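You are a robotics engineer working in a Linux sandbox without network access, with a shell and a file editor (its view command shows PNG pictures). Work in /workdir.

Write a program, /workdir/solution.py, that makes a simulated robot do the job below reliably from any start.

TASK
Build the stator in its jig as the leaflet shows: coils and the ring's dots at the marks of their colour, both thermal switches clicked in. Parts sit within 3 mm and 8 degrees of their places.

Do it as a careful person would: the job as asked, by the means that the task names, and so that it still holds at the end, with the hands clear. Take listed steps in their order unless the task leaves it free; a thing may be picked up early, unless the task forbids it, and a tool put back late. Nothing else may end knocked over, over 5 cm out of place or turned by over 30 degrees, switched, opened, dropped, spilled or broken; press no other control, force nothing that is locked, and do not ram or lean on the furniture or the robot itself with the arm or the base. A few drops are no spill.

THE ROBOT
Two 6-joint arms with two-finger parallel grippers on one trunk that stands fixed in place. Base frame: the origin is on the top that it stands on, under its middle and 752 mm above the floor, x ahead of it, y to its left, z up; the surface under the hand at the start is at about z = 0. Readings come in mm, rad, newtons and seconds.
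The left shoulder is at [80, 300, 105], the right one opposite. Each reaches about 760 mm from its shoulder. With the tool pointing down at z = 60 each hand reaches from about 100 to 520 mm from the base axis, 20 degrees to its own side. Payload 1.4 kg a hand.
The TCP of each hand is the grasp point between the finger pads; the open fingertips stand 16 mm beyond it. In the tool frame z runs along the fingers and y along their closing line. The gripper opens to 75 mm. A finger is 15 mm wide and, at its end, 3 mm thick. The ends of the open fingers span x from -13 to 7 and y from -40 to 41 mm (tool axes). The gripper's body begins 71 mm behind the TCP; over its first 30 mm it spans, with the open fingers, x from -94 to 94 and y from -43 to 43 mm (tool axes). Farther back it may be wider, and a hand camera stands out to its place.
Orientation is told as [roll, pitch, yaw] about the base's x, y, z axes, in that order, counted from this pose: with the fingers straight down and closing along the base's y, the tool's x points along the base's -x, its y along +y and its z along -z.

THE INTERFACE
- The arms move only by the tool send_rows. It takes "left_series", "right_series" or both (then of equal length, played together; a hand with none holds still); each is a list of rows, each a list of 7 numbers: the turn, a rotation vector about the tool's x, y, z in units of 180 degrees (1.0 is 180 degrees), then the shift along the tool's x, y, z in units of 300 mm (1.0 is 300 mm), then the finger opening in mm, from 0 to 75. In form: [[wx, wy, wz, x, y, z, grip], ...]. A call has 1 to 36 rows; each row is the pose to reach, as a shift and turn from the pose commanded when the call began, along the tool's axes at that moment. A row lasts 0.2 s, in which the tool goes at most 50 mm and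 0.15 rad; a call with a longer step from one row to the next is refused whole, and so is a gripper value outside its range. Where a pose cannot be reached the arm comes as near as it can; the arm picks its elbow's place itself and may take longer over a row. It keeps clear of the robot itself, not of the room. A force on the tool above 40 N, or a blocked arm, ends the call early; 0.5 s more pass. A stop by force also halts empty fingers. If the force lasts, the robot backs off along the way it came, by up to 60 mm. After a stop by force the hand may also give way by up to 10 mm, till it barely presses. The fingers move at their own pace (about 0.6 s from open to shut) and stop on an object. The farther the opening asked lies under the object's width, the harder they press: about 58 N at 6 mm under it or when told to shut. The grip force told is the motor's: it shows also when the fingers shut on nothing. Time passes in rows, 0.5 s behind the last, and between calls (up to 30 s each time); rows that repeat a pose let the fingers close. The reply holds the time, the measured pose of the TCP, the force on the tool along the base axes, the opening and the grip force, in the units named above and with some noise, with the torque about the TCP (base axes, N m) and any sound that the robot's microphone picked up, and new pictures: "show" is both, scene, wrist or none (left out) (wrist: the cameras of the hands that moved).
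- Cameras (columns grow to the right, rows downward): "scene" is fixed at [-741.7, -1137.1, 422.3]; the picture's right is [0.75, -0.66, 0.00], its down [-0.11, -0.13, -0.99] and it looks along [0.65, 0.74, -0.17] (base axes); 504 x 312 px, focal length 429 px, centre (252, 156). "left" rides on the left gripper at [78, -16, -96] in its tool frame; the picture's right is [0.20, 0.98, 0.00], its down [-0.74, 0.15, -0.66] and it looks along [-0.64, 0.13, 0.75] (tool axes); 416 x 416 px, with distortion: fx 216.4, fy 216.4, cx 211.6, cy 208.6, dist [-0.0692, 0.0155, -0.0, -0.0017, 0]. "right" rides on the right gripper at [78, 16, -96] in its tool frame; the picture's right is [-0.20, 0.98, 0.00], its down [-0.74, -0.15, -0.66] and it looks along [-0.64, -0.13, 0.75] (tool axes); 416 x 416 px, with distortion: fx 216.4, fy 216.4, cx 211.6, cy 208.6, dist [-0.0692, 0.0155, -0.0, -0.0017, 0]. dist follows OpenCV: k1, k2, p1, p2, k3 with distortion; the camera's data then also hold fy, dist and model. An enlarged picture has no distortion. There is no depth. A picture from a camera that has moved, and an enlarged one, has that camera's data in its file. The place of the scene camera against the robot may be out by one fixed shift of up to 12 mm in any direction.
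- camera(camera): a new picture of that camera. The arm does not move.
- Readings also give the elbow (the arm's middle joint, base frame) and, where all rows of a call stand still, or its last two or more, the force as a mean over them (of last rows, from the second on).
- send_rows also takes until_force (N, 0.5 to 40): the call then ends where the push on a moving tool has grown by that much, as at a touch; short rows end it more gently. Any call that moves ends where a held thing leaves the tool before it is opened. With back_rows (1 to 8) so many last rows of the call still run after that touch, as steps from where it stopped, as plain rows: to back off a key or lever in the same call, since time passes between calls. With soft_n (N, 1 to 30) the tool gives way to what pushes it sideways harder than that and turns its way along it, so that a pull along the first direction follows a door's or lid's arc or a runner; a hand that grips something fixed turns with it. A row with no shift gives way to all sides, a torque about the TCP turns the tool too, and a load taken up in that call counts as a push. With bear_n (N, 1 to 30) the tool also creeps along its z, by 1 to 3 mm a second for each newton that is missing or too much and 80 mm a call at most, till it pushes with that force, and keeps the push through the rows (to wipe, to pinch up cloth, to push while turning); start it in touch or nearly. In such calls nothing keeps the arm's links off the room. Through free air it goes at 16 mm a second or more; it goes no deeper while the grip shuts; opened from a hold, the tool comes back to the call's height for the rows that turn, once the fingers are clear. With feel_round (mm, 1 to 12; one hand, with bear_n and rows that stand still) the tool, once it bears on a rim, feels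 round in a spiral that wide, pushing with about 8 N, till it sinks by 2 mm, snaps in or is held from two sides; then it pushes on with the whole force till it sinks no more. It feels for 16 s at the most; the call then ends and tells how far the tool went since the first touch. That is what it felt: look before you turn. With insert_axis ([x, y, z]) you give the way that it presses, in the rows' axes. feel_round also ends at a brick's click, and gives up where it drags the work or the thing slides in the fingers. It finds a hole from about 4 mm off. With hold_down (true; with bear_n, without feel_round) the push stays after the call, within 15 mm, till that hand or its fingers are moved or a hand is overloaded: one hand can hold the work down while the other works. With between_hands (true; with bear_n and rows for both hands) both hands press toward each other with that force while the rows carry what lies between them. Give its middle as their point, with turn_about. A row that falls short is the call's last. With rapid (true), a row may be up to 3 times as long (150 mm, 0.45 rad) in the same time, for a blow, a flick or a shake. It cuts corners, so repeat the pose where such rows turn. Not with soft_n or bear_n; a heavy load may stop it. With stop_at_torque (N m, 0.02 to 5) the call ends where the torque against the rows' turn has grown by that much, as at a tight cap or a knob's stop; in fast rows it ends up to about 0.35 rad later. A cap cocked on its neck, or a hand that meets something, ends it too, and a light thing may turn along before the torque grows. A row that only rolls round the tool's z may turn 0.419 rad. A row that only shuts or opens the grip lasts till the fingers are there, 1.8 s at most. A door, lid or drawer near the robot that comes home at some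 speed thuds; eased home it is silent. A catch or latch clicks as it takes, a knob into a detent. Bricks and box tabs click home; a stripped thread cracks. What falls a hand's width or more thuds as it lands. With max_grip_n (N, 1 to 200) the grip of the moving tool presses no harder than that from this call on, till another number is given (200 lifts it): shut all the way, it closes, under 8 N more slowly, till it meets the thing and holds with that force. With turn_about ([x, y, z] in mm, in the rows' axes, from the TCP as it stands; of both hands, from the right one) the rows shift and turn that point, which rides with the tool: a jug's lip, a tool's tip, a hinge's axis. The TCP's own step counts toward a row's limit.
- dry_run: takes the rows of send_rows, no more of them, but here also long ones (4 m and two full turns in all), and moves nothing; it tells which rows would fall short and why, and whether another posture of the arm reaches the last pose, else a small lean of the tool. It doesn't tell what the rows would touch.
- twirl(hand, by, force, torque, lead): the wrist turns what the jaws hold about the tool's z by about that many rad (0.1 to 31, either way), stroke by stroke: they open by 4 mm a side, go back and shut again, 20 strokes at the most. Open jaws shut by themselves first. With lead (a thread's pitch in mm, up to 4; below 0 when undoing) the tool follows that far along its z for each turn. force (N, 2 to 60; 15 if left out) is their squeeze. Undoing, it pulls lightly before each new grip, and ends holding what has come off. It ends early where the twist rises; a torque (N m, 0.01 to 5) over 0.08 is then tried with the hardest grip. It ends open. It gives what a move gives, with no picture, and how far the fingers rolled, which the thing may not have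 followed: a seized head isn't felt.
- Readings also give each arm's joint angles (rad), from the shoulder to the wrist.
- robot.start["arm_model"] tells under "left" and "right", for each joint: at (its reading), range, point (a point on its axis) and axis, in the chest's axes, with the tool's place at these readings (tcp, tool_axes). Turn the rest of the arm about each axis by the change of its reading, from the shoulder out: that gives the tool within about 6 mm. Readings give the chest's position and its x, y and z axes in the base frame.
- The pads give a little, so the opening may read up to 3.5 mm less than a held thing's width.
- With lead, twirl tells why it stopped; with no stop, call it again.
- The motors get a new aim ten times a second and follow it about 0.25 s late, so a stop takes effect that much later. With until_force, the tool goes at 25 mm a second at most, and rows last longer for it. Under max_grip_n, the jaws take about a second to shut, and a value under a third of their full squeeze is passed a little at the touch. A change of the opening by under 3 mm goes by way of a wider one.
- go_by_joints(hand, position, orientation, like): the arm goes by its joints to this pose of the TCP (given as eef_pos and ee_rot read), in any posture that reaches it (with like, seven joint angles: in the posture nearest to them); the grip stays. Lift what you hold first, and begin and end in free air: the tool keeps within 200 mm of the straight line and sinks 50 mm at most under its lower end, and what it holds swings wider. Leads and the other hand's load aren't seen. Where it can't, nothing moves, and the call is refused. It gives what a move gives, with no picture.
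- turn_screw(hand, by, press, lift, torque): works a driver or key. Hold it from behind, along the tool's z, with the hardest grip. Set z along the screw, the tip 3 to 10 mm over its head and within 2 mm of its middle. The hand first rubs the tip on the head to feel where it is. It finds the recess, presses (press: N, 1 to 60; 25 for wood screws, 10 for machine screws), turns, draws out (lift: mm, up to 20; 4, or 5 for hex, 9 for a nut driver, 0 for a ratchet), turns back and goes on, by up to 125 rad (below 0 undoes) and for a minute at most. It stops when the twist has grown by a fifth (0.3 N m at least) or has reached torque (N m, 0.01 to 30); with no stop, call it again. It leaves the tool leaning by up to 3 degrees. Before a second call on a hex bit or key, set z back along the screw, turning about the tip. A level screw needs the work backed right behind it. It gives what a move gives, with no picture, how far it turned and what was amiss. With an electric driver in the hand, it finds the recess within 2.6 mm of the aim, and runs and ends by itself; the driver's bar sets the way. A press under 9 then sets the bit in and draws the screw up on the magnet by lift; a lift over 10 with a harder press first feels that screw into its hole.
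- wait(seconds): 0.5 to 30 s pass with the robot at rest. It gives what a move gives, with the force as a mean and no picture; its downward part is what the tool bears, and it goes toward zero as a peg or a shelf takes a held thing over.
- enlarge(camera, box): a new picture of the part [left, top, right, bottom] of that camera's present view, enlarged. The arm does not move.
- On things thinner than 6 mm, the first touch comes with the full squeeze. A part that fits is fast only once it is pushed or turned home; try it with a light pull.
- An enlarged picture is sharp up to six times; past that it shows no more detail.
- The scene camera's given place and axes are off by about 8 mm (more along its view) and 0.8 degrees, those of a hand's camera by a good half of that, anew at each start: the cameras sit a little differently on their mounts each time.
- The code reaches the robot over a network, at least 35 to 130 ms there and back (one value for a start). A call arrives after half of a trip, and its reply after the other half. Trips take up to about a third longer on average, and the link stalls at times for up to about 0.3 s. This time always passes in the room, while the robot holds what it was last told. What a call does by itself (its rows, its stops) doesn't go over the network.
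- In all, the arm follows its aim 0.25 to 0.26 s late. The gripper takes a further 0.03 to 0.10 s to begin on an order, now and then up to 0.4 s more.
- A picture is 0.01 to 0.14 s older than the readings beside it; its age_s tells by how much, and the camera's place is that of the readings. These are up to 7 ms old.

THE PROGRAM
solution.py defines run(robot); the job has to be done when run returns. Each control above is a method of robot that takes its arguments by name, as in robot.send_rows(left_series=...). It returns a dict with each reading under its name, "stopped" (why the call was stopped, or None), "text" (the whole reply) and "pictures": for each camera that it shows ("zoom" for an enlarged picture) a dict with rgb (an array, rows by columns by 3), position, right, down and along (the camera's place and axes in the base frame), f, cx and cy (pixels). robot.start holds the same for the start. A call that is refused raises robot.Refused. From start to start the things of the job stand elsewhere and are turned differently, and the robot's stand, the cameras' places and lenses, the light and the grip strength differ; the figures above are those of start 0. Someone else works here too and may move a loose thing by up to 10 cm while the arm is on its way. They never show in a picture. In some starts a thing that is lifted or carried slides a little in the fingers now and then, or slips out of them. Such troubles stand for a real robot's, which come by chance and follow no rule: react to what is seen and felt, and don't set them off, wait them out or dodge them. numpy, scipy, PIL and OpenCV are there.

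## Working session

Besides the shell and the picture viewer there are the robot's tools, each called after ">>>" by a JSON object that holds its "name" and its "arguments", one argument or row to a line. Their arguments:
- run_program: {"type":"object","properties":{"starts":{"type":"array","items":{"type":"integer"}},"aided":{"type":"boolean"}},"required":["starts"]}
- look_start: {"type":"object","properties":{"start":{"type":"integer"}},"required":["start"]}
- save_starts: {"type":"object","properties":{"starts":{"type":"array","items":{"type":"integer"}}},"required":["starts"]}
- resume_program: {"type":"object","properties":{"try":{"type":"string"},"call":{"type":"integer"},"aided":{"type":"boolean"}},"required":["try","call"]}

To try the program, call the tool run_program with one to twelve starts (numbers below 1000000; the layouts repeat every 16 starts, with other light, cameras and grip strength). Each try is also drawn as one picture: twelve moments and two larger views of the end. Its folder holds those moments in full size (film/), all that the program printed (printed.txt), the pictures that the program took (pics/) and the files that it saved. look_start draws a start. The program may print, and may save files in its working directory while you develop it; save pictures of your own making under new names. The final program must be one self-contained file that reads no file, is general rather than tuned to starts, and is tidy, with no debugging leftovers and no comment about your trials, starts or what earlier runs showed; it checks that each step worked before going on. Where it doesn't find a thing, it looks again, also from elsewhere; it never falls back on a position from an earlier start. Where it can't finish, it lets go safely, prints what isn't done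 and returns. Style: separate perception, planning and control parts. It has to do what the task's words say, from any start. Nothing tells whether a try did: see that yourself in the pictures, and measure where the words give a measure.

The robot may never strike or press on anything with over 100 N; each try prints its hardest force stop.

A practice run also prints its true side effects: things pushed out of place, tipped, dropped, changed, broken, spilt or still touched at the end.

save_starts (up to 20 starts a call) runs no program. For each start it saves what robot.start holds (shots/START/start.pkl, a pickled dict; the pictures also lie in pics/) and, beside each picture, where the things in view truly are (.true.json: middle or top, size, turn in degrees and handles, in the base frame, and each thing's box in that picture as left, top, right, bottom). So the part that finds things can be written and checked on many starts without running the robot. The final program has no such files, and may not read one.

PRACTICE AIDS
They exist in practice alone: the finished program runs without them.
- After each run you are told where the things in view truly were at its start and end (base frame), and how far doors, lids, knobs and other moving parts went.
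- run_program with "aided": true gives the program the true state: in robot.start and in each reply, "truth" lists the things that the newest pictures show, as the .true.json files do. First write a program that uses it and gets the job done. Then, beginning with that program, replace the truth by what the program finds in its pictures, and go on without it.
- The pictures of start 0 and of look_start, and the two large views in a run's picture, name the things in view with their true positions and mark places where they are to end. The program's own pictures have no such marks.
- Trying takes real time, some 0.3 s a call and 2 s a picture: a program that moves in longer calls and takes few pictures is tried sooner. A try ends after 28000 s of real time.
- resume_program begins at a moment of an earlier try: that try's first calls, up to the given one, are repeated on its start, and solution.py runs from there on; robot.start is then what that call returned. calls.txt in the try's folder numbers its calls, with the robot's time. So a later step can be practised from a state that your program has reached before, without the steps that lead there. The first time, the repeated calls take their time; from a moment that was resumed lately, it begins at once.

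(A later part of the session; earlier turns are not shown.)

```bash
cd /workdir && sed -n 331,571p src/d_perception.py; cat src/f_control.py
```

```text
    if bodies[0][0] is WEDGE:  # in the shade it looks like the bench, but its edges are crisp
        share, agreement = share ** 2, agreement + 0.4
    if share > 0.3 and has_other_colour(pictures, bodies[0][0], pose, others):
        return pose, 0.0
    return pose, share * np.clip(agreement @ shown / (shown.sum() + 1e-6) / 0.55, 0, 1) * min(1, shown.max() / least_shown)


def locate(picture, body, poses, point, span, others):
    """The pose, among some on the bench, in which a body shows near a point, and how sure that is."""
    bodies = [(body, np.eye(4))]
    poses = best_distinct(match_poses(picture, bodies, poses, point, span, picture.hand + others), 4)
    return max((settle([picture], bodies, pose, others, ON_THE_BENCH) for pose in poses), key=lambda entry: entry[1])


def locate_rack(picture, point, angle, others):
    """Like locate for the full rack; its outline is fitted first, since one wedge is easily taken for the next."""
    bare, poses = [(RACK, np.eye(4))], [turn(Z, angle + k * 2.5 * DEG) for k in range(-3, 4)]
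    for span in (55, 25):
        pose = match_poses(picture, bare, poses, point, span, picture.hand + others)[0][1]
        point = apply(pose, RACK.centre)
    starts = [settle([picture], bare, pose @ shift(y=step), others, ON_THE_BENCH, (12, 8, 5, 3))[0] for step in range(-30, 31, 10)]
    full = bare + [(WEDGE, slot) for slot in RACK_SLOTS]
    return max((settle([picture], full, start, others, ON_THE_BENCH, least_shown=1) for start in starts), key=lambda entry: entry[1])


def locate_anyhow(pictures, body, resting_poses, most_tilt, point, span, low_things, tall_things):
    """The pose of a body that may lie or lean in any way near a point, from two pictures, and how sure that is."""
    def stirred(pose, spread):
        return [pose @ turn(unit(error), np.linalg.norm(error), body.centre) for error in errors * spread]

    def tumbled(picture):
        turns = Rotation.random(1200, random_state=0).as_matrix()
        poses = [frame(rotation, point - rotation @ body.centre) for rotation in turns if rotation[2, 2] >= np.cos(most_tilt)]
        for spread, count in ((9 * DEG, 12), (4 * DEG, 8)):
            poses = best_distinct(match_poses(picture, bodies, poses, point, span, picture.hand + others), count, 2 * spread)
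            poses += [near for pose in poses for near in stirred(pose, spread)]
        return poses

    def levelled(pose):
        down = max((-rest[2, :3] for rest in resting_poses), key=lambda down: -pose[2, :3] @ down)
        return pose @ shift(*body.centre) @ frame(tipped(down, -pose[2, :3])) @ shift(*-body.centre)

    def refined(pose, first, second, prior):
        """The second picture gives the depth, and is shifted to agree with the first. A level pose is the likelier."""
        pose, sureness = settle([first], bodies, pose, others, prior)
        if sureness < 0.2:
            return pose, 0.0
        origin = shift(*apply(pose, body.centre))
        sight, other_sight = unit(origin[:3, 3] - [first.eye, second.eye])
        aside, twists = unit(np.cross(sight, other_sight)), twist_grid(np.arange(-25, 25, 0.7), np.arange(-2, 2.1), 0, 0, 0, 0)
        twists[:, :3] = twists[:, :2] @ [sight, aside]
        view = second, origin, [(body, inverse(origin) @ pose)], second.hand + others
        found = search_edges(view, twists, certainty(8, 8, 8, .03, .03, .03))[0][:3, 3]
        pair = first, second.shifted(-np.clip(found @ aside, -2.5, 2.5) * aside)
        pose, sureness = settle(pair, bodies, shift(*found @ sight * sight) @ pose, others, prior, (2, 1.2, 0.8, 0.6))
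        deepest = 8 if body is WEDGE and pose[2, 2] > 0.99 else 2.2  # it may stand in a slot of the rack
        is_borne = -deepest < gap([(body, pose)], low_things, lowest([(body, pose)]) + 1) < 4
        is_free = gap([(body, pose)], tall_things, 8) >= 8  # the leaflet's margin looks much like a wedge
        is_near = apart(apply(pose, body.centre), point) < 1.5 * span
        return pose, (sureness + 0.08 * (prior is ON_ANY_LEVEL)) * (is_borne and is_free and is_near)

    def best():
        return max(results, key=lambda entry: entry[1])

    bodies, errors, others = [(body, np.eye(4))], np.random.default_rng(0).normal(size=(20, 3)), low_things + tall_things
    results = []
    for poses_for, priors in ((lambda picture: resting_poses, (ON_ANY_LEVEL, ANYHOW)), (tumbled, (ANYHOW,))):
        for first, second in itertools.permutations(pictures):
            matches = match_poses(first, bodies, poses_for(first), point, span, first.hand + others)
            results += [refined(start, first, second, prior) for start in best_distinct(matches, 5) for prior in priors]
        if 0.15 < best()[1] < 0.75:
            results += [refined(start, *pictures[::(-1) ** k], ANYHOW) for k, start in enumerate(stirred(best()[0], 6 * DEG))]
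        results += [refined(levelled(best()[0]), *pair, ON_ANY_LEVEL) for pair in itertools.permutations(pictures)]
        if best()[1] > 0.7:
            break
    return best()


def by_its_nose(pictures, pose):
    """Of the two poses in which a fallen wedge covers the same place, that in which its cut corners show darker than the square ones."""
    def brightness(pose):
        corners = (box(-11.6, 11.6, 0, 0, 0.6, 0.6) + 2.3 * Y * np.sign(apply(inverse(pose), picture.eye)[1]) for picture in pictures)
        return sum(picture.sample(picture.project(apply(pose, spots))[None]).sum() for picture, spots in zip(pictures, corners))

    return pose if pose[2, 2] > 0.9 else min(pose, pose @ turn(Y, np.pi, WEDGE.centre), key=brightness)


def locate_over_seat(pictures, body, seat, most_lift, others):
    """The pose of a body that may sit in a seat or stand straight above it, and how sure that is."""
    lifts, results = twist_grid(0, 0, np.arange(-1, most_lift, 0.5), 0, 0, 0), []
    for picture in pictures:
        motion = search_edges((picture, seat, [(body, np.eye(4))], picture.hand + others), lifts, certainty(1, 1, 3, .01, .01, .02))[0]
        results.append(settle(pictures, [(body, np.eye(4))], seat @ motion, others, certainty(1, 1, 2, .01, .01, .02), (1, 0.6), 0.12))
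    return max(results, key=lambda entry: entry[1])


# ---- The jig, the hand and the leaflet ----

def mark_hexagons(picture):
    """Poses and mark colours of what looks like the jig's ring of six marks, the fullest first."""
    masks = colour_masks(picture.rgb)
    spots = [(k, pixel, point) for k, colour in enumerate(COLOURS)
             for pixel, point in blobs(picture, masks[colour], PLATE_TOP, 50, 290)]
    marks = prism(circle(MARK_RADIUS, 6), 0, 0)[:6]
    found = {}
    for (first, _, a), (second, _, b) in itertools.permutations(spots, 2):
        if first == second or abs(apart(a, b) / MARK_RADIUS - 1) > 0.25:
            continue
        centre = a + spin(Z, 60 * DEG) @ (b - a)
        colours = [(first + k * (second - first)) % 3 for k in range(6)]
        pairs = [(k, n) for k in range(6) for n, (colour, _, point) in enumerate(spots)
                 if colour == colours[k] and apart(point, centre + turned(a - centre, 60 * k)) < 16]
        if len({k for k, _ in pairs}) == len(pairs) >= 4:
            pose = shift(*centre) @ turn(Z, np.arctan2(*(a - centre)[1::-1]))
            found[frozenset(n for _, n in pairs)] = pairs, pose, tuple(COLOURS[colour] for colour in colours)
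    for pairs, pose, colours in sorted(found.values(), key=lambda entry: -len(entry[0]))[:4]:
        local, pixels = marks[[k for k, _ in pairs]], np.array([spots[n][1] for _, n in pairs])
        for _ in range(5):
            now = picture.project(apply(pose, local))
            slope = np.stack([(picture.project(apply(pose @ from_twist(1e-3 * axis), local)) - now).ravel() / 1e-3
                              for axis in np.eye(6)], 1)
            step = np.linalg.solve(slope.T @ slope + certainty(30, 30, 10, .05, .05, .3), slope.T @ (pixels - now).ravel())
            pose = pose @ from_twist(step)
        if pose[2, 2] > np.cos(15 * DEG) and abs(pose[2, 3] - PLATE_TOP) < 45:
            yield pose, colours


def find_jig(picture, expected=None):
    """(sureness, pose, mark colours, information) of the empty jig in a picture, or None.

    expected: its pose and mark colours as far as they are known.
    """
    results = []
    for pose, colours in mark_hexagons(picture):
        for k in range(6):
            marks, start = colours[k:] + colours[:k], pose @ turn(Z, 60 * k * DEG)
            if marks[0] == 'red' and (expected is None or marks == expected[1] and angle_between(start, expected[0]) < 30 * DEG):
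                view = picture, start, [(jig_body(marks), np.eye(4))], picture.hand
                motion, information, share = fit_edges([view], certainty(10, 10, 10, .1, .1, .1), (3, 1.5, 0.7, 0.5))
                agreement, _ = colour_agreement(picture, [(jig_body(marks), start @ motion)], picture.hand)
                if share > 0.6:
                    results.append((share * agreement, start @ motion, marks, information))
    return max(results, key=lambda entry: entry[0], default=None)


def fit_mount(pictures, mount):
    """The camera's pose in the frame of the fingers, from pictures of them."""
    views = [(picture, picture.pose @ inverse(mount), hand_scene(np.eye(4), picture.opening), []) for picture in pictures]
    motion, _, _ = fit_edges(views, certainty(5, 5, 5, .006, .006, .006), (10, 8, 6, 4, 3, 2, 1.2, 0.8, 0.8))
    return inverse(motion) @ mount


def find_leaflet(pictures):
    """The leaflet as a tent on the line where white meets the bench: (body, pose), or None."""
    feet = []
    for picture in pictures:
        masks = colour_masks(picture.rgb)
        white = cv2.morphologyEx(np.uint8(masks['white']), cv2.MORPH_OPEN, np.ones((5, 5)))
        rim = cv2.dilate(white, np.ones((3, 3))) > white
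        rows, columns = np.nonzero(rim & (cv2.dilate(np.uint8(masks['bench']), np.ones((5, 5))) > 0))
        if len(rows):
            points = picture.on_level(np.c_[columns, rows], 0)
            nearer = picture.project(points - 12 * unit((points - picture.eye) * (1, 1, 0)))
            nearer = np.clip(nearer, 0, picture.size - 1).astype(int)
            points = points[masks['bench'][nearer[:, 1], nearer[:, 0]], :2]
            feet.append(np.unique((points / 3).round(), axis=0) * 3)
    feet = np.vstack(feet + [np.zeros((0, 2))])
    feet = feet[(np.hypot(*feet.T) > 330) & (np.hypot(*feet.T) < 850)]
    best = 40, None, None
    for angle in np.arange(-90, 90, 1.5) * DEG:
        out = feet @ (np.cos(angle), np.sin(angle))
        counts = np.convolve(np.histogram(out, np.arange(340, 760, 4))[0], np.ones(3), 'same')
        if counts.max() > best[0]:
            best = counts.max(), angle, 342 + 4 * counts.argmax()
    if best[1] is None:
        return None
    pose = turn(Z, best[1]) @ shift(best[2])
    local = apply(inverse(pose), np.c_[feet, np.zeros(len(feet))])
    low, high = np.percentile(local[abs(local[:, 0]) < 6, 1], (1, 99))
    tent = [(x, y, z) for x, z in ((0, 0), (96, 268), (193, 0)) for y in (min(low, high - 425), max(high, low + 425))]
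    return Body([(np.array(tent), 'white', 0)]), pose


# ---- Loose things ----

def dark_outlines(picture, hand):
    """Places where the yoke or the wedge rack may stand: ('yoke' or 'rack', point, heading)."""
    steps = np.arange(-520, 521, 5.0)
    grid = picture.eye * (1, 1, 0) + np.stack([*np.meshgrid(steps, steps), np.full((len(steps),) * 2, 15)], -1)
    pixels, rays = picture.project(grid), unit(grid - picture.eye)
    seen = picture.inside(pixels) & (rays[..., 2] < -0.42)
    seen[seen] = cast(hand, picture.eye, rays[seen])[3] < 0
    masks = colour_masks(picture.sample(pixels))
    x, y = np.meshgrid(steps[72:-72], steps[72:-72])

    def share(mask, region, unseen):
        return cv2.filter2D(np.float32(np.where(seen, mask, unseen)), -1, np.float32(region / region.sum()),
                            borderType=cv2.BORDER_CONSTANT)

    radius = np.hypot(x, y)
    merits = [('yoke', 0.0, share(masks['dark'], abs(radius - 47) < 7, 0.4) - share(masks['dark'], abs(radius - 80) < 12, 0.2)
               - 0.3 * share(masks['dark'], radius < 18, 0.5))]
    for angle in np.arange(0, 180, 7.5) * DEG:
        across, along = abs(x * np.cos(angle) + y * np.sin(angle)), abs(y * np.cos(angle) - x * np.sin(angle))
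        bar = (across < 18) & (along < 120)
        merits.append(('rack', angle, share(masks['dark'] | masks['white'], bar, 0.4)
                       - share(masks['dark'], (across < 60) & (along < 150) & ((across > 30) | (along > 130)), 0.2)
                       - np.maximum(share(masks['white'], bar, 0) - 0.35, 0) * 2))
    for kind in ('yoke', 'rack'):
        _, angle, merit = max((entry for entry in merits if entry[0] == kind), key=lambda entry: entry[2].max())
        if merit.max() > 0.5:
            yield kind, grid[np.unravel_index(merit.argmax(), merit.shape)], angle


def colour_patches(picture, known, kinds):
    """Places where the colour of some kinds of part shows and the known things do not explain it: (kind, point, no heading)."""
    masks = colour_masks(picture.rgb)
    masks['green'] = cv2.morphologyEx(np.uint8(masks['green']), cv2.MORPH_CLOSE, np.ones((3, 3))) > 0
    coarse = np.stack(np.meshgrid(*(np.arange(0.5, size, 2) for size in picture.size)), -1)
    paints = np.uint8(cast(known, picture.eye, picture.rays(coarse))[1].reshape(coarse.shape[:2]))
    paints = cv2.resize(paints, tuple(picture.size), interpolation=cv2.INTER_NEAREST)
    masks['pale'] &= cv2.blur(np.float32(masks['bench'] | (paints > 0)), (41, 41)) > 0.4  # the floor is pale too
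    signs = [('ring', 'green', ['green'], 14, 500, 6000), ('switch', 'orange', ['orange', 'copper', 'red', 'yellow', 'brass'], 12, 35, 450),
             ('wedge', 'pale', ['white', 'steel', 'finger'], 12, 60, 2200),
             ('yoke', 'dark', ['plate', 'iron', 'steel', 'finger', 'black', 'white'], 24, 50, 9000)]
    signs, found = signs + [(colour, colour, [colour], 30, 90, 2000) for colour in COLOURS], []
    for kind, mask, alike, *bounds in (sign for sign in signs if sign[0] in kinds):
        explained = cv2.dilate(np.uint8(np.isin(paints, [PAINT_NAMES.index(name) for name in alike])), np.ones((5, 5)))
        found += [(kind, point, None) for _, point in blobs(picture, masks[mask] & (explained == 0), *bounds, known)]
    return found


def is_vacant(picture, point, radius, others):
    """Whether nothing but bench shows round a point."""
    spots = point * (1, 1, 0) + np.vstack([prism(circle(share * radius, 24), 0, 0)[:24] for share in (0.2, 0.4, 0.6, 0.8, 1)])
    pixels = picture.project(spots)
    shown = picture.inside(pixels) & (cast(others, picture.eye, unit(spots - picture.eye))[3] < 0)
    strange = (abs(tint(picture.sample(pixels[None])[0]) - tint(ALBEDO[0])) > (0.12, 0.12, 0.75)).any(1)
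    return np.sum(strange & shown) <= 8 + 0.1 * shown.sum()


# ======================================================================================
# Control
# ======================================================================================

FRICTION = np.array([0.3, 0.5, 0.45, 0.4, 0.4, 0.35]) * DEG  # how far a moving joint trails its command
STIFFNESS = np.array([80, 80, 80, 10, 10, 10])  # N m per rad
SHAKE = np.array([0.4, 0.65, -0.65, 0.45, 0.5, -0.48]) * DEG


class Failure(Exception):
    """A step did not work."""


class Arm:
    """One arm, led by joint angles. Rows count from the last command, so that command is kept track of."""

    def __init__(self, robot, side):
        self.robot, self.side, self.reply = robot, side, robot.start
        self.opening, self.balance = 75.0, np.ones(3)
        self.load = self.pressed = None  # what it holds, and the part that it last gripped or pressed on
        self.trim, self.arrivals = np.array([0, 0, -0.2, 0, 0, 0]) * DEG, 3  # what the joints fall short by, on average
        self.lens = robot.start['pictures'][side]
        self.model = ArmModel(side, inverse(self._tool_reading()) @ camera_reading(self.lens))
        self.command = self.joints
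        self.anchor()

    def _tool_reading(self):
        rotation = Rotation.from_euler('xyz', self.reply[self.side + '_ee_rot']).as_matrix()
        return frame(rotation @ DOWN, self.reply[self.side + '_eef_pos'])

    def _joints_at(self, tool):
        joints = backward(self.side, tool)
        return np.delete(self.reply[self.side + '_joint angles'], 2) if joints is None else joints

    @property
    def joints(self):
        return self._joints_at(self._tool_reading())

    @property
    def tool(self):
        return self.model.tool(self.joints, self.command - self.holding(self.joints))

    @property
    def width(self):
        return self.reply[self.side + '_width']

    @property
    def is_empty(self):
        return self.width < 1.5

    @property
    def has_lost_hold(self):
        return bool(self.load) and (self.is_empty or self.width < self.load.grip.width - 5)

    def pushing(self, joints, point, force):
        """How far the commands must lead the joints for a force (N, base axes) at a point of the tool."""
        tool, points, axes = chain(self.side, joints)
        return np.cross(axes, apply(tool, point) - points) @ force / 1000 / STIFFNESS

    def holding(self, joints, share=1.0):
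        """The command that holds the arm, and a share of its load's weight, at some joint angles."""
        if not self.load:
            return joints + self.trim
        part = self.load.part
        return joints + self.trim + self.pushing(joints, apply(self.load.pose, part.body.centre), share * part.sort.weight * Z)

    def anchor(self):
        """Commands the pose that the arm stands in, so that the command is known again."""
        self.command = np.clip(self.holding(self.joints), JOINT_LOW + 0.01, JOINT_HIGH - 0.01)
        tool = forward(self.side, self.command)
        with contextlib.suppress(self.robot.Refused):
            self.reply = self.robot.go_by_joints(
                hand=self.side, position=tool[:3, 3].tolist(), like=np.insert(self.command, 2, 0).tolist(),
                orientation=Rotation.from_matrix(tool[:3, :3] @ DOWN).as_euler('xyz').tolist())

    def play(self, commands, opening=None):
        """Sends one row for each joint command; steps that are too long for a row are split."""
        self.opening = self.opening if opening is None else float(np.clip(opening, 0, 75))
        path, last = [], self.command
        for goal in np.clip(commands, JOINT_LOW + 0.004, JOINT_HIGH - 0.004):
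            for count in itertools.count(1):
                steps = np.linspace(last, goal, count + 1)
                tools = [forward(self.side, joints) for joints in steps]
                if all(np.linalg.norm(a[:3, 3] - b[:3, 3]) < 42 and angle_between(a, b) < 0.135 for a, b in zip(tools, tools[1:])):
                    break
            path += zip(steps[1:], tools[1:])
            last = goal
        for first in range(0, len(path), 36):
            origin = inverse(forward(self.side, self.command))
            twists = [to_twist(origin @ tool) for _, tool in path[first:first + 36]]
            rows = [[*(twist[3:] / np.pi).tolist(), *(twist[:3] / 300).tolist(), self.opening] for twist in twists]
            try:
                self.reply = self.robot.send_rows(**{self.side + '_series': rows})
            except self.robot.Refused as refusal:
                raise Failure(refusal) from None
            self.command = path[first + len(rows) - 1][0]
            if self.pressed and 'snap' in str(self.reply.get('heard')):
                self.pressed.clicked = True
            trouble = self.reply['stopped'] or ('out of reach' in self.reply['text'] and 'the arm fell short')
            if trouble:
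                self.anchor()
                raise Failure(trouble)
            if self.has_lost_hold:
                raise Failure('it has slipped out of the grip')

    def shaken(self, joints, strength=2.0, count=10):
        """Commands that swing round a goal and die away: friction then holds the joints close to it."""
        sizes = np.linspace(strength, 0.45, count) * (-1) ** np.arange(count)
        return [self.holding(joints) + SHAKE * size for size in np.repeat(sizes, 2)] + [self.holding(joints)]

    def go(self, waypoints, opening=None, shake=0.0):
        """Passes through joint waypoints and ends near the last one, the nearer the more it shakes there."""
        steps = np.diff([self.joints] + list(waypoints), axis=0)
        commands = [self.holding(joints) + FRICTION * np.tanh(step / (0.2 * DEG)) for joints, step in zip(waypoints, steps)]
        self.play(commands + (self.shaken(waypoints[-1], shake) if shake else commands[-1:]), opening)
        if shake and not (self.load and self.load.part.sort.weight > 2):
            self.arrivals += 1
            self.trim += np.clip(waypoints[-1] - self.joints, -0.5 * DEG, 0.5 * DEG) / min(self.arrivals, 10)
        if shake >= 1.5: ARRIVALS.append((self.side, waypoints[-1], self.joints, shake, bool(self.load)))  #dbg

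    def joints_for(self, tool, about=PAD):
        """Joints for a tool pose; near the wrist's limit the tool leans about one of its points."""
        joints = reach(self.model, tool, 20 * DEG, about, 0.015)
        joints = self.model.joints(tool) if joints is None else joints
        if room(joints) < -0.06:
            raise Failure('out of reach')
        return joints

    def slide(self, start, goal, pace, about=PAD):
        """Moves the tool along a line, by so many mm a swing, with a dither that takes the friction out."""
        count = int(np.ceil(np.linalg.norm(goal[:3, 3] - start[:3, 3]) / pace / 2)) * 2 + 2
        twist, commands = to_twist(inverse(start) @ goal), []
        for k in range(1, count + 1):
            joints = self.joints_for(start @ from_twist(twist * k / count), about)
            commands += [self.holding(joints) + SHAKE * 1.1 * (-1) ** (k + 1)] * 2
        self.play(commands + self.shaken(joints, 1.2, 6))

    def bear(self, joints, point, forces, dither=0.0):
        """Stays sprung to some joint angles and adds a force at a point of the tool, one for each row."""
        self.play([self.holding(joints) + self.pushing(joints, point, force) + SHAKE * dither * (-1) ** (k // 2) * (k < len(forces) - 1)
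                   for k, force in enumerate(forces)])

    def draw_back(self, distance):
        """Takes the open fingers off a part, with care over the first stretch."""
        start = self.tool
        self.slide(start, drawn_back(start, 12), 4)
        self.go([self.joints_for(drawn_back(start, step)) for step in np.linspace(18, distance, 3)])

    def set_fingers(self, opening):
        self.play([self.command] * 5, opening)

    def look(self, point=None, size=None):
        """A picture of the whole view, or an enlarged one of a patch of that size (mm) round a point."""
        if point is None:
            return self._picture(self.robot.camera(camera=self.side)['pictures'][self.side])
        lens = Picture(self.lens, self.tool @ self.model.mount, 1)
        half = np.clip(size / 2 * lens.scale(point), 35, lens.size.min() / 2)
        middle = np.clip(lens.project(point), half, lens.size - half)
        box_ = [int(edge) for edge in np.r_[middle - half, middle + half]]
        return self._picture(self.robot.enlarge(camera=self.side, box=box_)['pictures']['zoom'])

    def _picture(self, data):
        picture = Picture(data, np.eye(4), self.balance)
        picture.data, picture.opening = data, self.width
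        picture.joints = self._joints_at(camera_reading(data) @ inverse(self.model.nominal_mount))
        picture.lead = self.command - self.holding(picture.joints)
        return self.pose_picture(picture)

    def pose_picture(self, picture):
        """Gives one of this arm's pictures the poses of the camera and the hand, by the present model."""
        picture.pose = self.model.camera(picture.joints, picture.lead)
        picture.eye, picture.tool = picture.pose[:3, 3], picture.pose @ inverse(self.model.mount)
        picture.hand = hand_scene(picture.tool, picture.opening)
        return picture
```

```bash
cd /workdir && sed -n 1,340p src/g_job.py
```

```text
# ======================================================================================
# The job
# ======================================================================================

PATIENCE = 25  # steps in a row that may bring no progress; a mishap counts double and a vain search more
NUDGES = twist_grid(np.arange(-6, 6.1), np.arange(-6, 6.1), 0, 0, 0, np.arange(-6, 6.1, 2) * DEG)
FROM_VIEW_TO_VIEW = certainty(.3, .3, .2, .001, .001, .002)  # how well the camera's steps are known
PRESS = (.3, .6, 1, 1, 1, 1, 1, 1, 1)  # the share of the full push, row by row
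SNUG = [(.2, 4), (.4, 4), (.6, 4), (.8, 4), *[(1, 4)] * 5, (.7, 5), (.5, 6), *[(.3, 7)] * 4]  # the share of the pull, and the push


class Cell:
    """The robot at its bench: moves the arms about and keeps the picture of the bench up to date."""

    def __init__(self, robot):
        self.arms = {side: Arm(robot, side) for side in SIDES}
        self.bench = Bench()
        self.busy = set(SIDES)  # the arms that are not parked

    @property
    def models(self):
        return {side: arm.model for side, arm in self.arms.items()}

    @property
    def arms_in_turn(self):
        return sorted(self.arms.values(), key=lambda arm: arm.side not in self.busy)

    def body_of(self, kind):
        return {'yoke': YOKE, 'wedge': WEDGE, 'switch': SWITCH, 'ring': ring_body(self.bench.marks), **COILS}[kind]

    # ---- Getting about ----

    def travel(self, arm, goal, opening=None, shake=0.0):
        """Takes an arm to some joint angles, once the other one is out of the way."""
        for side in self.busy - {arm.side}:
            self.park(self.arms[side])
        self.busy.add(arm.side)
        self._follow_route(arm, goal, opening, shake)

    def park(self, arm):
        if arm.side in self.busy:
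            self._follow_route(arm, overlook(arm.model, self.bench.parking(arm.side), PARKING_RADIUS))
            self.busy.remove(arm.side)

    def _follow_route(self, arm, goal, opening=None, shake=0.0):
        waypoints = route(arm.model, self.bench, arm.joints, goal, max(opening or 0, arm.width), arm.load)
        if waypoints is None:
            raise Failure('no free way')
        if opening is not None and opening > arm.width + 3 and lowest(hand_scene(arm.tool, 0)) < self.bench.ceiling() - 8:
            arm.go(waypoints[:3])
            waypoints = waypoints[2:] or waypoints[-1:]
        arm.go(waypoints, opening, shake)

    def visit(self, arm, stations):
        """Takes the open hand to each of some joint angles that it can get to, and yields there."""
        for joints in stations:
            try:
                self.travel(arm, joints, 75)
            except Failure:
                print(' visit', sys.exception())  #dbg
                continue
            yield

    # ---- Finding things ----

    def set_up(self):
        """Finds the jig and the leaflet, and calibrates both arms."""
        bench, sweep, sightings = self.bench, [], []

        def repose():
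            for arm, picture in sweep:
                arm.pose_picture(picture)
            return [picture for _, picture in sweep]

        def sight(arm, picture):
            found = find_jig(picture, (bench.jig, bench.marks))
            if found:
                sightings.append((arm.side, picture.joints, picture.lead, inverse(picture.pose) @ found[1], found[3]))
                bench.jig = calibrate(self.models, sightings, bench.jig)

        for arm in self.arms.values():
            pictures = []
            for bearing, opening in ((-5, 75), (-50, 40), (-32, 75), (-15, 20), (20, 60)):
                arm.go([overlook(arm.model, SIDES[arm.side] * bearing * DEG, 170)], opening)
                pictures.append(arm.look())
            arm.balance = white_balance([picture.data for picture in pictures])
            for picture in pictures:
                picture.rgb *= arm.balance
            arm.model.mount = fit_mount(pictures, arm.model.mount)
            sweep += [(arm, picture) for picture in pictures]
        bench.leaflet = find_leaflet(repose())
        finds = [find_jig(picture) for picture in repose()]
        for radius, arm, bearing in itertools.product((300, 400), self.arms.values(), (-50, -25, 0)):
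            joints = overlook(arm.model, SIDES[arm.side] * bearing * DEG, radius)
            for _ in self.visit(arm, [joints] if not any(finds) and is_roomy(arm.model, bench, joints, 25) else []):
                sweep.append((arm, arm.look()))
                finds.append(find_jig(sweep[-1][1]))
        if not any(finds):
            raise Failure('the jig is nowhere to be seen')
        _, pose, bench.marks, _ = max(filter(None, finds), key=lambda entry: entry[0])
        bench.jig, self.busy = shift(pose[0, 3], pose[1, 3], PLATE_TOP) @ turn(Z, heading(pose)), set(SIDES)
        for arm, picture in sweep:
            repose()
            sight(arm, picture)
        bench.leaflet = find_leaflet(repose())
        for arm in self.arms.values():
            for _ in self.visit(arm, calibration_poses(arm.model, bench, 10)):
                sight(arm, arm.look(bench.jig[:3, 3], 230))
        bench.leaflet = find_leaflet(repose())
        print('jig', bench.jig[:3, 3], heading(bench.jig) / DEG, ''.join(s[0][0] for s in sightings), bench.leaflet and bench.leaflet[1][:3, 3])  #dbg

    def clues(self, arm, kinds):
        """What the arm's view hints at, by dark outlines and by the colours of some kinds: (kind, point, heading or None)."""
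        bench, picture = self.bench, arm.look()
        known = bench.low_things() + bench.tall_things(arm.side) + picture.hand
        outlines = [clue for clue in dark_outlines(picture, picture.hand) if cast(known, picture.eye, unit(clue[1] - picture.eye)[None])[3][0] < 0]
        return [clue for clue in outlines + colour_patches(picture, known, kinds) if apart(clue[1], bench.jig[:3, 3]) < WORK_RADIUS]

    def identify(self, arm, kind, point, angle):
        """Looks for a kind of thing that stands near a point: its pose, and how sure that is."""
        if kind == 'rack':
            pose, sureness = locate_rack(arm.look(point, 340), point, angle, self.bench.low_things())
        else:
            body, poses = self.body_of(kind), sort_of(kind).resting_poses(0, 7.5 if kind == 'yoke' else 12)
            pose, sureness = locate(arm.look(point, 2 * body.radius + 50), body, poses, point, 27, self.bench.low_things())
        print(kind, point, pose[:3, 3], round(heading(pose) / DEG), round(sureness, 2))  #dbg
        return pose, sureness

    def take_stock(self, arm):
        """Notes the rack and the standing parts that show in the arm's view; goes nearer to what is doubtful."""
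        bench, clues, doubts = self.bench, self.clues(arm, {*COLOURS, 'ring', 'switch'}), []
        eye, count = (arm.tool @ arm.model.mount)[:3, 3], len(bench.parts)

        def is_news(kind, point):
            fresh = [(part.body, part.pose) for part in bench.parts[count:]]
            return ((bench.rack is None if kind == 'rack' else kind in bench.missing() - {'wedge'})
                    and cast(fresh, eye, unit(point - eye)[None])[3][0] < 0
                    and all(apart(point, part.centre) > 25 for part in bench.parts) and apart(point, bench.jig[:3, 3]) > 90)

        def note(kind, pose):
            if kind == 'rack':
                bench.rack = RACK, pose
                bench.parts += [Part('wedge', WEDGE, pose @ slot) for slot in RACK_SLOTS]
            elif all(apart(pose[:3, 3], part.pose[:3, 3]) > 15 for part in bench.parts):
                bench.parts.append(Part(kind, self.body_of(kind), pose))

        for kind, point, angle in clues:
            if is_news(kind, point):
                pose, sureness = self.identify(arm, kind, point, angle)
                if sureness > (0.88 if kind == 'rack' else 0.55):
                    note(kind, pose)
                elif sureness > 0.2:
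                    doubts.append((kind, point, pose))
        for kind, point, pose in doubts:
            place = np.r_[pose[:2, 3], point[2]]
            stations = itertools.islice(viewpoints(arm.model, bench, place, 300 if kind == 'rack' else 220), 2)
            for _ in self.visit(arm, (joints for joints in stations if is_news(kind, point))):
                pose, sureness = self.identify(arm, kind, place, heading(pose))
                if sureness > 0.5:
                    note(kind, pose)
                if not 0.3 < sureness <= 0.5:
                    break

    def rounds(self, is_needed):
        """Takes the arms over the bench, first near and then far, for as long as that is needed; yields each at each station."""
        for stations in ([(-5, 170), (35, 170), (35, 330), (0, 330), (-35, 330), (-45, 170), (-80, 170)],
                         [(75, 170), (120, 160), (-120, 160), (-160, 160), (-65, 300), (-20, 430), (15, 430)]):
            for arm in self.arms_in_turn:
                for bearing, radius in stations:
                    joints = overlook(arm.model, SIDES[arm.side] * bearing * DEG, radius)
                    if is_needed() and is_roomy(arm.model, self.bench, joints):
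                        yield from (arm for _ in self.visit(arm, [joints]))

    def survey(self):
        for arm in self.rounds(self.bench.missing):
            self.take_stock(arm)

    def examine(self, arm, kind, point):
        """Looks from two sides for a part that may lie anyhow near a point, or have fallen into a seat; notes it."""
        bench, body, sort = self.bench, self.body_of(kind), sort_of(kind)
        for arm in sorted(self.arms.values(), key=lambda other: other is not arm):
            stations = list(itertools.islice(viewpoints(arm.model, bench, point, 210, (0.9, -0.9, 0, 1.6, -1.6)), 2))
            if len(stations) == 2:
                break
        span = max(40, body.radius)
        pictures = [arm.look(point, 2 * (body.radius + span) + 10) for _ in self.visit(arm, stations)]
        if len(pictures) < 2:
            return
        seats = [seat for seat in bench.seats(kind) if apart(seat[:3, 3], point) < 40]
        resting = [pose for index in range(len(sort.rests)) for pose in sort.resting_poses(index, 12)]
        most_tilt = np.pi if len(sort.rests) > 1 else 55 * DEG
        low, tall = bench.low_things(), bench.tall_things(arm.side)
        pose, sureness = max([locate_anyhow(pictures, body, resting, most_tilt, point, span, low, tall)]
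                             + [locate_over_seat(pictures, body, seat, sort.rim + 2, low) for seat in seats],
                             key=lambda entry: entry[1])
        print(' examine', kind, point, sureness, pose is not None and (apply(pose, body.centre), pose[2, :3], heading(pose) / DEG), arm.robot.n)  #dbg
        if sureness > 0.45:
            part = Part(kind, body, by_its_nose(pictures, pose) if kind == 'wedge' else pose)
            for seat in seats:
                error = to_twist(inverse(seat) @ pose)
                if np.hypot(*error[:2]) < 2.5 and error[2] < sort.rim - 3 and np.linalg.norm(error[3:]) < 6 * DEG:
                    part.pose, part.seated = seat, True
            bench.parts.append(part)

    def search(self, kind):
        """Looks for the parts that have gone astray, first round where the last one was; tells whether a kind is complete."""
        bench, examined = self.bench, []
        spot = bench.losses[-1][1] if bench.losses else bench.jig[:3, 3]

        def wanted():
            return bench.missing() & {kind, *(lost for lost, _ in bench.losses)}

        def follow_clues(arm):
            clues = sorted(self.clues(arm, wanted()), key=lambda clue: apart(clue[1], spot))
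            for lost, point, _ in [clue for clue in clues if clue[0] in wanted()][:4]:
                is_known = any(part.kind == lost and np.linalg.norm(point - part.centre) < part.body.radius for part in bench.parts[count:])
                if lost in wanted() and not is_known and all(lost != other or apart(point, place) > 20 for other, place in examined):
                    examined.append((lost, point))
                    self.examine(arm, lost, point)

        if kind == 'wedge' and bench.rack is None:
            self.survey()
            return bench.rack is not None
        count, checked = len(bench.parts), set()
        for arm in self.arms_in_turn:
            stations = itertools.islice(viewpoints(arm.model, bench, spot * (1, 1, 0), 290), 3)
            for _ in self.visit(arm, (joints for joints in stations if wanted())):
                for part in [part for part in bench.parts[:count] if not part.seated and apart(part.centre, spot) < 120]:
                    if part not in checked and self.is_in_view(arm, part):
                        checked.add(part)
                        part.information = None
                        if not self.inspect(arm, part):
                            bench.strike_off(part)
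                            count -= 1
                follow_clues(arm)
                if kind in wanted() and bench.is_over_jig(spot) and None not in checked:
                    checked.add(None)
                    self.examine(arm, kind, min([spot] + [apply(seat, self.body_of(kind).centre) for seat in bench.seats(kind)],
                                                key=lambda point: apart(point, spot) + 60 * (point is spot)))
        for arm in self.rounds(wanted):
            follow_clues(arm)
        bench.losses = [loss for loss in bench.losses if loss[0] in bench.missing()]
        return kind not in bench.missing()

    # ---- Measuring ----

    def is_in_view(self, arm, part):
        tool = arm.tool
        lens = Picture(arm.lens, tool @ arm.model.mount, 1)
        return colour_agreement(lens, [(part.body, part.pose)], hand_scene(tool, arm.width) + self.bench.low_things(part))[1] > 0.65

    def inspect(self, arm, part):
        """Corrects the pose of a loose part by one more view from nearby; tells whether it was there."""
        picture, origin = arm.look(part.centre, 2 * part.body.radius + 30), shift(*part.centre)
        view = picture, origin, [(part.body, inverse(origin) @ part.pose)], picture.hand + self.bench.low_things(part)
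        if part.information is None:
            prior = certainty(.9, .9, .35, .0015, .0015, .014) if part.rests_level else certainty(.9, .9, .9, .01, .01, .014)
            motion, information, share = search_edges(view, NUDGES, prior, 0.001)
        else:
            motion, information, share = fit_edges([view], part.information, (2.5, 1.2, 0.8, 0.6))
        print(' inspect', round(share, 2), tw(motion))  #dbg
        pose, others = origin @ motion @ inverse(origin) @ part.pose, self.bench.low_things(part)
        least_share = 0.35 if colour_agreement(picture, [(part.body, pose)], picture.hand + others)[0] > 0.57 else 0.5
        if share <= least_share or has_other_colour([picture], part.body, pose, others):
            return False
        part.pose, part.information = pose, loosened(information, FROM_VIEW_TO_VIEW)
        return True

    def find_again(self, arm, part):
        """Makes sure of a loose part's pose; one that is not there is struck off."""
        if self.inspect(arm, part):
            return
        picture = arm.look(part.centre, 2 * part.body.radius + 50)
        poses = [turn(Z, angle * DEG) @ part.pose for angle in range(0, 360, 12)]
        pose, sureness = locate(picture, part.body, poses, part.centre, 17, self.bench.low_things(part))
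        print(' again', round(sureness, 2), tw(inverse(part.pose) @ pose))  #dbg
        if sureness < 0.55:
            self.bench.strike_off(part)
            raise Failure('it is not where it was')
        part.pose = pose
        raise Failure('it has shifted')

    def check_hold(self, arm, may_have_turned=False):
        """Measures how the part lies in the fingers."""
        load, body = arm.load, arm.load.part.body
        picture = arm.look(apply(arm.tool @ load.pose, body.centre), 2 * body.radius + 25)
        view = picture, picture.tool @ shift(*PAD), [(body, shift(*-PAD) @ load.pose)], picture.hand + self.bench.low_things(load.part)
        load.slip = find_slip(view, may_have_turned) @ load.slip
        print(' hold', tw(load.slip), 'width', arm.width)  #dbg

    def register(self, arm, guide=None):
        """Looks at the jig and corrects the pose of a part that is seated in it.

        Returns the motion from the world as known to the world as this view has it, and the tool's pose.
        """
        def fit(movers, others):
            view = picture, bench.jig, [(body, inverse(bench.jig) @ pose) for body, pose in movers], hand + others
            motion, _, share = fit_edges([view], certainty(2, 2, 1, .003, .003, .01), (3, 1.5, 0.8, 0.6))
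            print('   world', round(share, 2), tw(motion))  #dbg
            return bench.jig @ motion @ inverse(bench.jig) if share > 0.5 else None

        bench, picture = self.bench, arm.look(self.bench.jig[:3, 3], 200)
        hand = picture.hand + ([(arm.load.part.body, picture.tool @ arm.load.pose)] if arm.load else [])
        jig, seated = bench.fixed()[:1], [(part.body, part.pose) for part in bench.parts if part.seated]
        world = fit(jig, seated)
        if world is None:  # from low down no mark shows: go by what is seated
            world = fit(seated, jig) if seated else None
            return np.eye(4) if world is None else world, picture.tool
        if guide:
            others = hand + [(body, world @ pose) for body, pose in bench.low_things(guide, arm.load.part)]
            view = picture, world @ guide.pose, [(guide.body, np.eye(4))], others
            motion, _, share = fit_edges([view], certainty(1, 1, .2, 1e-4, 1e-4, .02), (1.5, 0.8, 0.6))
            print('   guide', round(share, 2), tw(motion))  #dbg
            if share > 0.55:
                guide.pose = guide.pose @ shift(motion[0, 3], motion[1, 3]) @ turn(Z, heading(motion))
            elif 0 < share < 0.4:
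                guide.confirmed = False
        return world, picture.tool

    def seat_error(self, arm, part):
        """How a part in the arm's view sits, as a twist from its seat; None if it does not show there."""
        world, _ = self.register(arm)
        others = [(body, world @ pose) for body, pose in self.bench.low_things(part)]
        picture = arm.look(part.centre + 8 * Z, 2 * part.body.radius + 40)
        lifts = twist_grid(0, 0, np.arange(-1, min(part.sort.rim + 6, 36), 0.5), 0, 0, 0)
        motion, _, share = search_edges((picture, world @ part.pose, [(part.body, np.eye(4))], picture.hand + others), lifts,
                                        certainty(.5, .5, 3, .01, .01, .02))
        print(' seated', round(share, 2), tw(motion), np.array(colour_agreement(picture, [(part.body, world @ part.pose @ motion)], picture.hand + others)))  #dbg
        if share > 0.45 and not has_other_colour([picture], part.body, world @ part.pose @ motion, others):
            return to_twist(motion)
        return None

    # ---- Handling ----

    def pick(self, arm, part, grip, skewed=np.eye(4)):
        """Grips a part and lifts it a little; the hand may come skewed against the grip."""
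        def tool_at(distance):
            return drawn_back(part.pose @ grip.tool @ skewed, distance, is_slanted=part.pose[2, 2] < 0.7)

        opening, part.information = grip.width + 11, None
```

```bash
cd /workdir && sed -n 341,671p src/g_job.py
```

```text
        part.tolls[arm.side, grip.key] = part.tolls.get((arm.side, grip.key), 0) + 2
        above = max(8, highest([(part.body, part.pose)]) + 10 - lowest(hand_scene(tool_at(0), opening)[:2]))
        self.travel(arm, arm.joints_for(tool_at(above + 10)), opening)
        self.find_again(arm, part)
        arm.go([arm.joints_for(tool_at(above))], shake=2)
        self.find_again(arm, part)
        arm.slide(tool_at(above), tool_at(0), 5)
        aim = np.zeros(3)
        for tries_left in (3, 2, 1, 0):
            self.inspect(arm, part)
            slip = to_twist(inverse(arm.tool @ shift(*PAD)) @ tool_at(0) @ shift(*PAD))
            print(' at grip', tw(from_twist(slip)))  #dbg
            if np.linalg.norm(slip[:3]) > 5.5 + 1.5 * tries_left:
                arm.draw_back(30)
                raise Failure('something is in the way of the fingers')
            if (abs(slip[:3]) < (3, 2.5, 2.2)).all() or not tries_left:
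                break
            aim += 0.3 * slip[:3]
            arm.go([arm.joints_for(tool_at(0) @ shift(*aim))])
        is_low = part.pose[2, 2] < 0.5 and lowest(hand_scene(tool_at(0), opening)) < lowest([(part.body, part.pose)]) + 2
        if grip.is_sideways and is_low or grip in COLLAR_GRIPS:  # little to hold it by: the fingertips go down till they touch
            arm.bear(arm.joints_for(tool_at(0) @ shift(*aim)), FINGERTIP * Z, [-force * Z for force in (1, 2, 2, 2, 2)], 0.5)
            slip = to_twist(inverse(arm.tool @ shift(*PAD)) @ tool_at(0) @ shift(*PAD))
            print(' touched', tw(from_twist(slip)))  #dbg
        arm.set_fingers(0)
        if arm.is_empty or abs(arm.width - grip.width) > 3.5:
            print(' width', arm.width)  #dbg
            arm.set_fingers(opening)
            arm.draw_back(30)
            raise Failure('no grip')
        start, arm.load = arm.tool, Load(part, grip, from_twist(slip * (1, 0, 1, 0, 1, 0)))  # the pads have squared it up
        arm.pressed, part.seated, part.confirmed, part.clicked = part, False, False, False
        arm.go([arm.joints_for(shift(z=z) @ start) for z in (0, 0, 5, 10, 15, 20, 30)])
        self.check_hold(arm)

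    def let_go(self, arm, pose, is_sure=True):
        """Opens the fingers round a part that has been brought to a pose, and draws back."""
        part, width = arm.load.part, arm.load.grip.width
        part.pose, part.tolls, arm.load = pose, {}, None
        opening, stays = widest_opening(self.bench, part, arm.tool, width), part.seated or part.rests_level
        if not (stays and is_sure):
            self.bench.strike_off(part)
        arm.play([arm.joints] * 2)
        arm.set_fingers(opening)
        if stays or self.bench.is_over_jig(part.centre):
            arm.draw_back(30)
        else:
            arm.slide(arm.tool, arm.tool @ BACKING_OUT, 5)

    def put_down(self, arm, goal):
        """Sets the part in the fingers on the bench."""
        def tool_at(lift):
            return shift(z=lift) @ pose @ inverse(load.pose)

        load, pose, centre = arm.load, goal, apply(goal, arm.load.part.body.centre)
        self.travel(arm, arm.joints_for(tool_at(65)))
        picture = arm.look()
        if not is_vacant(picture, centre, load.part.body.radius, picture.hand + [(load.part.body, picture.tool @ load.pose)]):
            self.bench.clutter.append((Body([(prism(circle(25, 8), 0, 60), 'bench', 0)]), shift(*centre[:2])))
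            raise Failure('the place is taken')
        arm.go([arm.joints_for(tool_at(z)) for z in (45, 22)], shake=1.6)
        self.check_hold(arm)
        pose = eased(goal, load)
        foot = apply(load.pose @ inverse(pose), centre * (1, 1, 0))
        arm.slide(tool_at(22), tool_at(1), 5, foot)
        arm.bear(arm.joints_for(tool_at(0), foot), foot, [-force * Z for force in (0, 1, 2, 3, 3, 3, 3)], 0.5)
        print(' down', tw(inverse(goal) @ arm.tool @ load.pose))  #dbg
        self.let_go(arm, goal)

    def abandon(self, arm):
        """Lowers the part in the fingers onto whatever lies below and lets go; it then has to be looked for anew."""
        with contextlib.suppress(Failure):
            arm.slide(arm.tool, shift(z=-free_fall(self.bench, arm.tool, arm.load)) @ arm.tool, 5)
        self.let_go(arm, arm.tool @ arm.load.pose, is_sure=False)

    def tamp(self, part, proud):
        """Presses on a seated part, which stands so many mm proud, with shut fingers; returns the arm."""
        side, grip = pressing_way(self.models, self.bench, part)
        arm, tool = self.arms[side], part.pose @ grip.tool
        tool = shift(z=min(highest([(part.body, part.pose)]), apply(tool, PAD)[2] + 9) - lowest(hand_scene(tool, 0)[:2])) @ tool
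        self.travel(arm, arm.joints_for(shift(z=proud + 15) @ tool), 0, 1.6)
        world, arm.pressed = self.register(arm)[0], part
        arm.slide(shift(z=proud + 15) @ world @ tool, shift(z=1) @ world @ tool, 4)
        arm.bear(arm.joints_for(world @ tool), FINGERTIP * Z, [-1.3 * part.sort.push * share * Z for share in PRESS], 0.5)
        arm.go([arm.joints_for(shift(z=z) @ tool) for z in (0, 5, 12, 22, proud + 22)])
        arm.set_fingers(40)
        return arm


class Insertion:
    """Threads the part that an arm holds into a seat, down to a height above it at which it is let go."""

    def __init__(self, cell, arm, seat, release_height):
        self.cell, self.arm, self.part, self.sort = cell, arm, arm.load.part, arm.load.part.sort
        self.guide = cell.bench.guide(self.part.kind)
        self.from_guide = inverse(self.guide.pose) @ seat if self.guide else seat
        self.seat, self.release_height, self.toe = seat, release_height, np.zeros(3)
        self.aim, self.sightings = np.zeros(3), (1.2 / (0.3 + 0.25 * self.sort.weight)) ** 2

    @property
    def place(self):
        """The seat in the world as known."""
        return self.guide.pose @ self.from_guide if self.guide else self.from_guide

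    def tool_at(self, pose):
        return self.seat @ shift(*self.aim) @ pose @ inverse(self.arm.load.pose)

    def joints_at(self, pose):
        return self.arm.joints_for(self.tool_at(pose), apply(self.arm.load.pose, self.toe))

    def slide(self, start, goal, pace):
        self.arm.slide(self.tool_at(start), self.tool_at(goal), pace, apply(self.arm.load.pose, self.toe))

    def offset(self, look=False):
        """Where the toe is, from its place in the seat."""
        tool = self.arm.tool
        if look:
            world, tool = self.cell.register(self.arm, self.guide)
            self.seat = world @ self.place
        pose = inverse(self.seat) @ tool @ self.arm.load.pose
        print('  offset', look, apply(pose, self.toe) - self.toe, tw(pose)[3:], self.arm.reply[self.arm.side + '_contact_force'])  #dbg
        return apply(pose, self.toe) - self.toe

    def bear(self, joints, forces, dither=0.0):
        self.arm.bear(joints, apply(self.arm.load.pose, self.toe), np.array(forces) @ self.seat[:3, :3].T, dither)

    def is_lined_up(self, pose):
        """Looks how far the toe hangs from a pose, and learns from that unless it rests on something."""
        error = self.offset(look=True) - apply(pose, self.toe) + self.toe
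        if error[2] < 3:
            self.sightings += 1
            self.aim -= np.clip(error, -5, 5) / self.sightings
        return error[2] >= 3 or np.hypot(*error[:2]) < 1.8

    def shove(self):
        """Slides the part over the rim that it rests on toward its hole, till it sinks or has passed it."""
        start, joints = self.offset(look=True), self.arm.joints
        way = unit(-start * (1, 1, 0))
        for force in np.arange(1.0, 4.7, 0.4):
            self.bear(joints, [(force - less) * way - 5 * Z for less in (0.3, 0.2, 0.1, 0, 0)], 0.7)
            now = self.offset()
            if now[2] < start[2] - 1.8 or now @ way > 1.2 + 0.6 * force:
                break

    def enter(self, pose, entry):
        """From a pose above the seat, sets the part on the rim and gets its toe into the hole."""
        above = shift(z=3.5) @ entry
        self.slide(pose, above, 6)
        for _ in range(2):
            if self.is_lined_up(above):
                break
            self.arm.go([self.joints_at(above)], shake=1.6)
        self.bear(self.joints_at(entry), [-force * Z for force in (0, 1, 2, 3, 4, 4)])
        if self.offset()[2] > self.sort.rim - 2:
            self.shove()
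        if self.sort.snug:
            pull = -self.sort.snug * unit(np.r_[self.sort.slack, 0])
            self.bear(self.joints_at(entry), [share * pull - force * Z for share, force in SNUG], 0.7)

    def press_home(self):
        """Pushes the part onto its seat; a switch, once it is surely in its socket, ever harder till it clicks."""
        for push in (0.25, 1, 1.25, 1.5) if self.part.kind == 'switch' else (1,):
            self.bear(self.joints_at(np.eye(4)), [-self.sort.push * push * share * Z for share in PRESS], 0.8)
            if self.part.clicked or self.offset()[2] > 4:
                break
        if self.part.kind == 'switch' and not self.part.clicked:
            self.cell.check_hold(self.arm, may_have_turned=True)

    def descend(self):
        """Slides the part down its hole; tells whether it got there."""
        def is_home():
            return self.part.clicked or goal == self.release_height and self.offset()[2] < goal + max(2.5, self.sort.rim / 8)

        jams = 0
        while jams < 2 and (lift := self.offset()[2]) < self.sort.rim + 8:
            goal = max(self.release_height, lift - 14)
            self.slide(shift(z=lift), shift(z=goal), 4)
            if goal == 0:
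                self.press_home()
            if not is_home() and (goal == self.release_height or self.offset()[2] > goal + 3.5):
                jams += 1
                self.cell.check_hold(self.arm)
                if jams < 2 and not is_home():
                    self.shove()
            if is_home():
                return True
        return False

    def run(self):
        """Leaves the part in its seat."""
        cell, arm = self.cell, self.arm
        pose = shift(z=max(cell.bench.ceiling(self.part) - self.seat[2, 3] - 6, self.sort.rim + 6))
        cell.travel(arm, self.joints_at(pose), shake=1.6)
        for attempt in range(4):
            self.toe, entry = self.sort.entry((-1) ** attempt)
            self.is_lined_up(pose)
            cell.check_hold(arm, may_have_turned=attempt > 0)
            self.enter(pose, entry)
            if self.descend():
                self.part.seated = True
                return cell.let_go(arm, self.place)
            self.slide(shift(z=self.offset()[2]), pose, 8)
        raise Failure('it does not go in')


def confirm(cell, part):
    """Looks whether a part sits in its seat, and presses it down if it stands proud or has not clicked."""
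    def measured(arm):
        if apart(arm.tool[:3, 3], part.centre) < 60 and (error := cell.seat_error(arm, part)) is not None:
            return error
        for arm in cell.arms_in_turn:
            for _ in cell.visit(arm, itertools.islice(viewpoints(arm.model, cell.bench, part.centre, 170), 3)):
                if (error := cell.seat_error(arm, part)) is not None:
                    return error
        cell.bench.strike_off(part)
        raise Failure('it is not in its seat')

    error = measured(cell.arms_in_turn[0])
    for _ in range(2):
        if error[2] > 2 or part.kind == 'switch' and not part.clicked:
            error = measured(cell.tamp(part, max(0, error[2])))
    if np.linalg.norm(error[:3]) > 3 or part.kind == 'switch' and not part.clicked and error[2] > 0.7:
        part.pose, part.seated = part.pose @ from_twist(error), False
        raise Failure('it does not sit right')
    part.confirmed = True


def free_hands(cell):
    """After a mishap, leaves the arms with empty fingers."""
    for arm in cell.arms.values():
        if arm.load and arm.is_empty:
            arm.load.part.pose = arm.tool @ arm.load.pose
            cell.bench.strike_off(arm.load.part)
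            arm.load = None
        if arm.load:
            arm.load.parkings += 1
            goal = parking_pose(arm.model, cell.bench, arm.load) if arm.load.parkings <= 3 and not arm.has_lost_hold else None
            if goal is None:
                cell.abandon(arm)
            else:
                cell.put_down(arm, goal)


def dislodge(cell, kind):
    """Moves a part that lies hemmed in to a free place."""
    part = max(cell.bench.loose(kind), key=lambda part: cell.bench.is_over_jig(part.centre))
    way = rescue(cell.models, cell.bench, part)
    if way is None:
        cell.bench.strike_off(part)
        raise Failure('there is no way to carry it')
    side, grip, skewed = way
    print('== rescue', kind, side, part.centre, (part.pose @ grip.tool)[2, :3], grip.width, tw(skewed), cell.arms[side].robot.n)  #dbg
    part.pose = part.twins[0]
    cell.pick(cell.arms[side], part, grip, skewed)
    free_hands(cell)


def carry(cell, kind):
    """Takes one part of a kind to its seat, or to where it can be gripped anew."""
    move = next_move(cell.models, cell.bench, kind)
    if move is None:
        return dislodge(cell, kind)
    arm, part = cell.arms[move.side], move.part
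    print('==', kind, move.side, move.cost, move.is_final, move.lift, move.part.centre, (move.start @ move.grip.tool)[2, :3], move.grip.width, arm.robot.n)  #dbg
    part.pose = move.start
    cell.pick(arm, part, move.grip)
    if move.is_final:
        Insertion(cell, arm, move.goal, move.lift).run()
    else:
        cell.put_down(arm, move.goal)


def unfinished(bench):
    """The kinds of which some part is not known to sit right, in the leaflet's order."""
    return [kind for kind, count in WANTED.items() if sum(part.confirmed for part in bench.seated(kind)) < count]


def assemble(cell):
    """Takes one step after another till all parts sit right, or till too many steps in a row bring no progress."""
    bench, most_seated, patience = cell.bench, 0, PATIENCE
    while unfinished(bench):
        kind = unfinished(bench)[0]
        try:
            free_hands(cell)
            doubtful = [part for part in bench.seated(kind) if not part.confirmed]
            if doubtful:
                confirm(cell, doubtful[0])
                CHECKPOINT(cell, 'done ' + kind)  #dbg
            elif kind not in bench.missing():
                carry(cell, kind)
            elif not cell.search(kind):
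                patience -= PATIENCE // 5
                raise Failure('it is nowhere to be seen')
        except Failure as failure:
            print(f'{kind}: {failure}')
            MISHAP(cell, kind, failure)  #dbg
            patience -= 1
        seated = sum(part.confirmed for part in bench.parts)
        most_seated, patience = max(most_seated, seated), PATIENCE if seated > most_seated else patience - 1
        if patience < 0:
            raise Failure(f'a {kind} could not be found, reached or fitted')


def withdraw(cell):
    """Sets down whatever the fingers hold and takes both arms away from the work."""
    for step in [functools.partial(free_hands, cell)] + [functools.partial(cell.park, arm) for arm in cell.arms_in_turn]:
        for _ in range(5):
            try:
                step()
                break
            except Exception as failure:
                print(f'withdrawing: {failure}')


def run(robot):
    cell = Cell(robot)
    try:
        cell.set_up()
        cell.survey()
        CHECKPOINT(cell, 'survey ' + str(cell.bench.missing()))  #dbg
        assemble(cell)
        for part in cell.bench.seated('ring') + cell.bench.seated('switch'):  # a last look, after all pressing
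            part.confirmed = False
        assemble(cell)
    except Exception as failure:  # whatever went wrong, the hands are still cleared
        print(f'giving up: {failure}')
        import traceback; print(traceback.format_exc())  #dbg
        MISHAP(cell, 'END', failure)  #dbg
    withdraw(cell)
    left_over = unfinished(cell.bench)
    print('not done: ' + ', '.join(left_over) if left_over else 'the stator is built')
```

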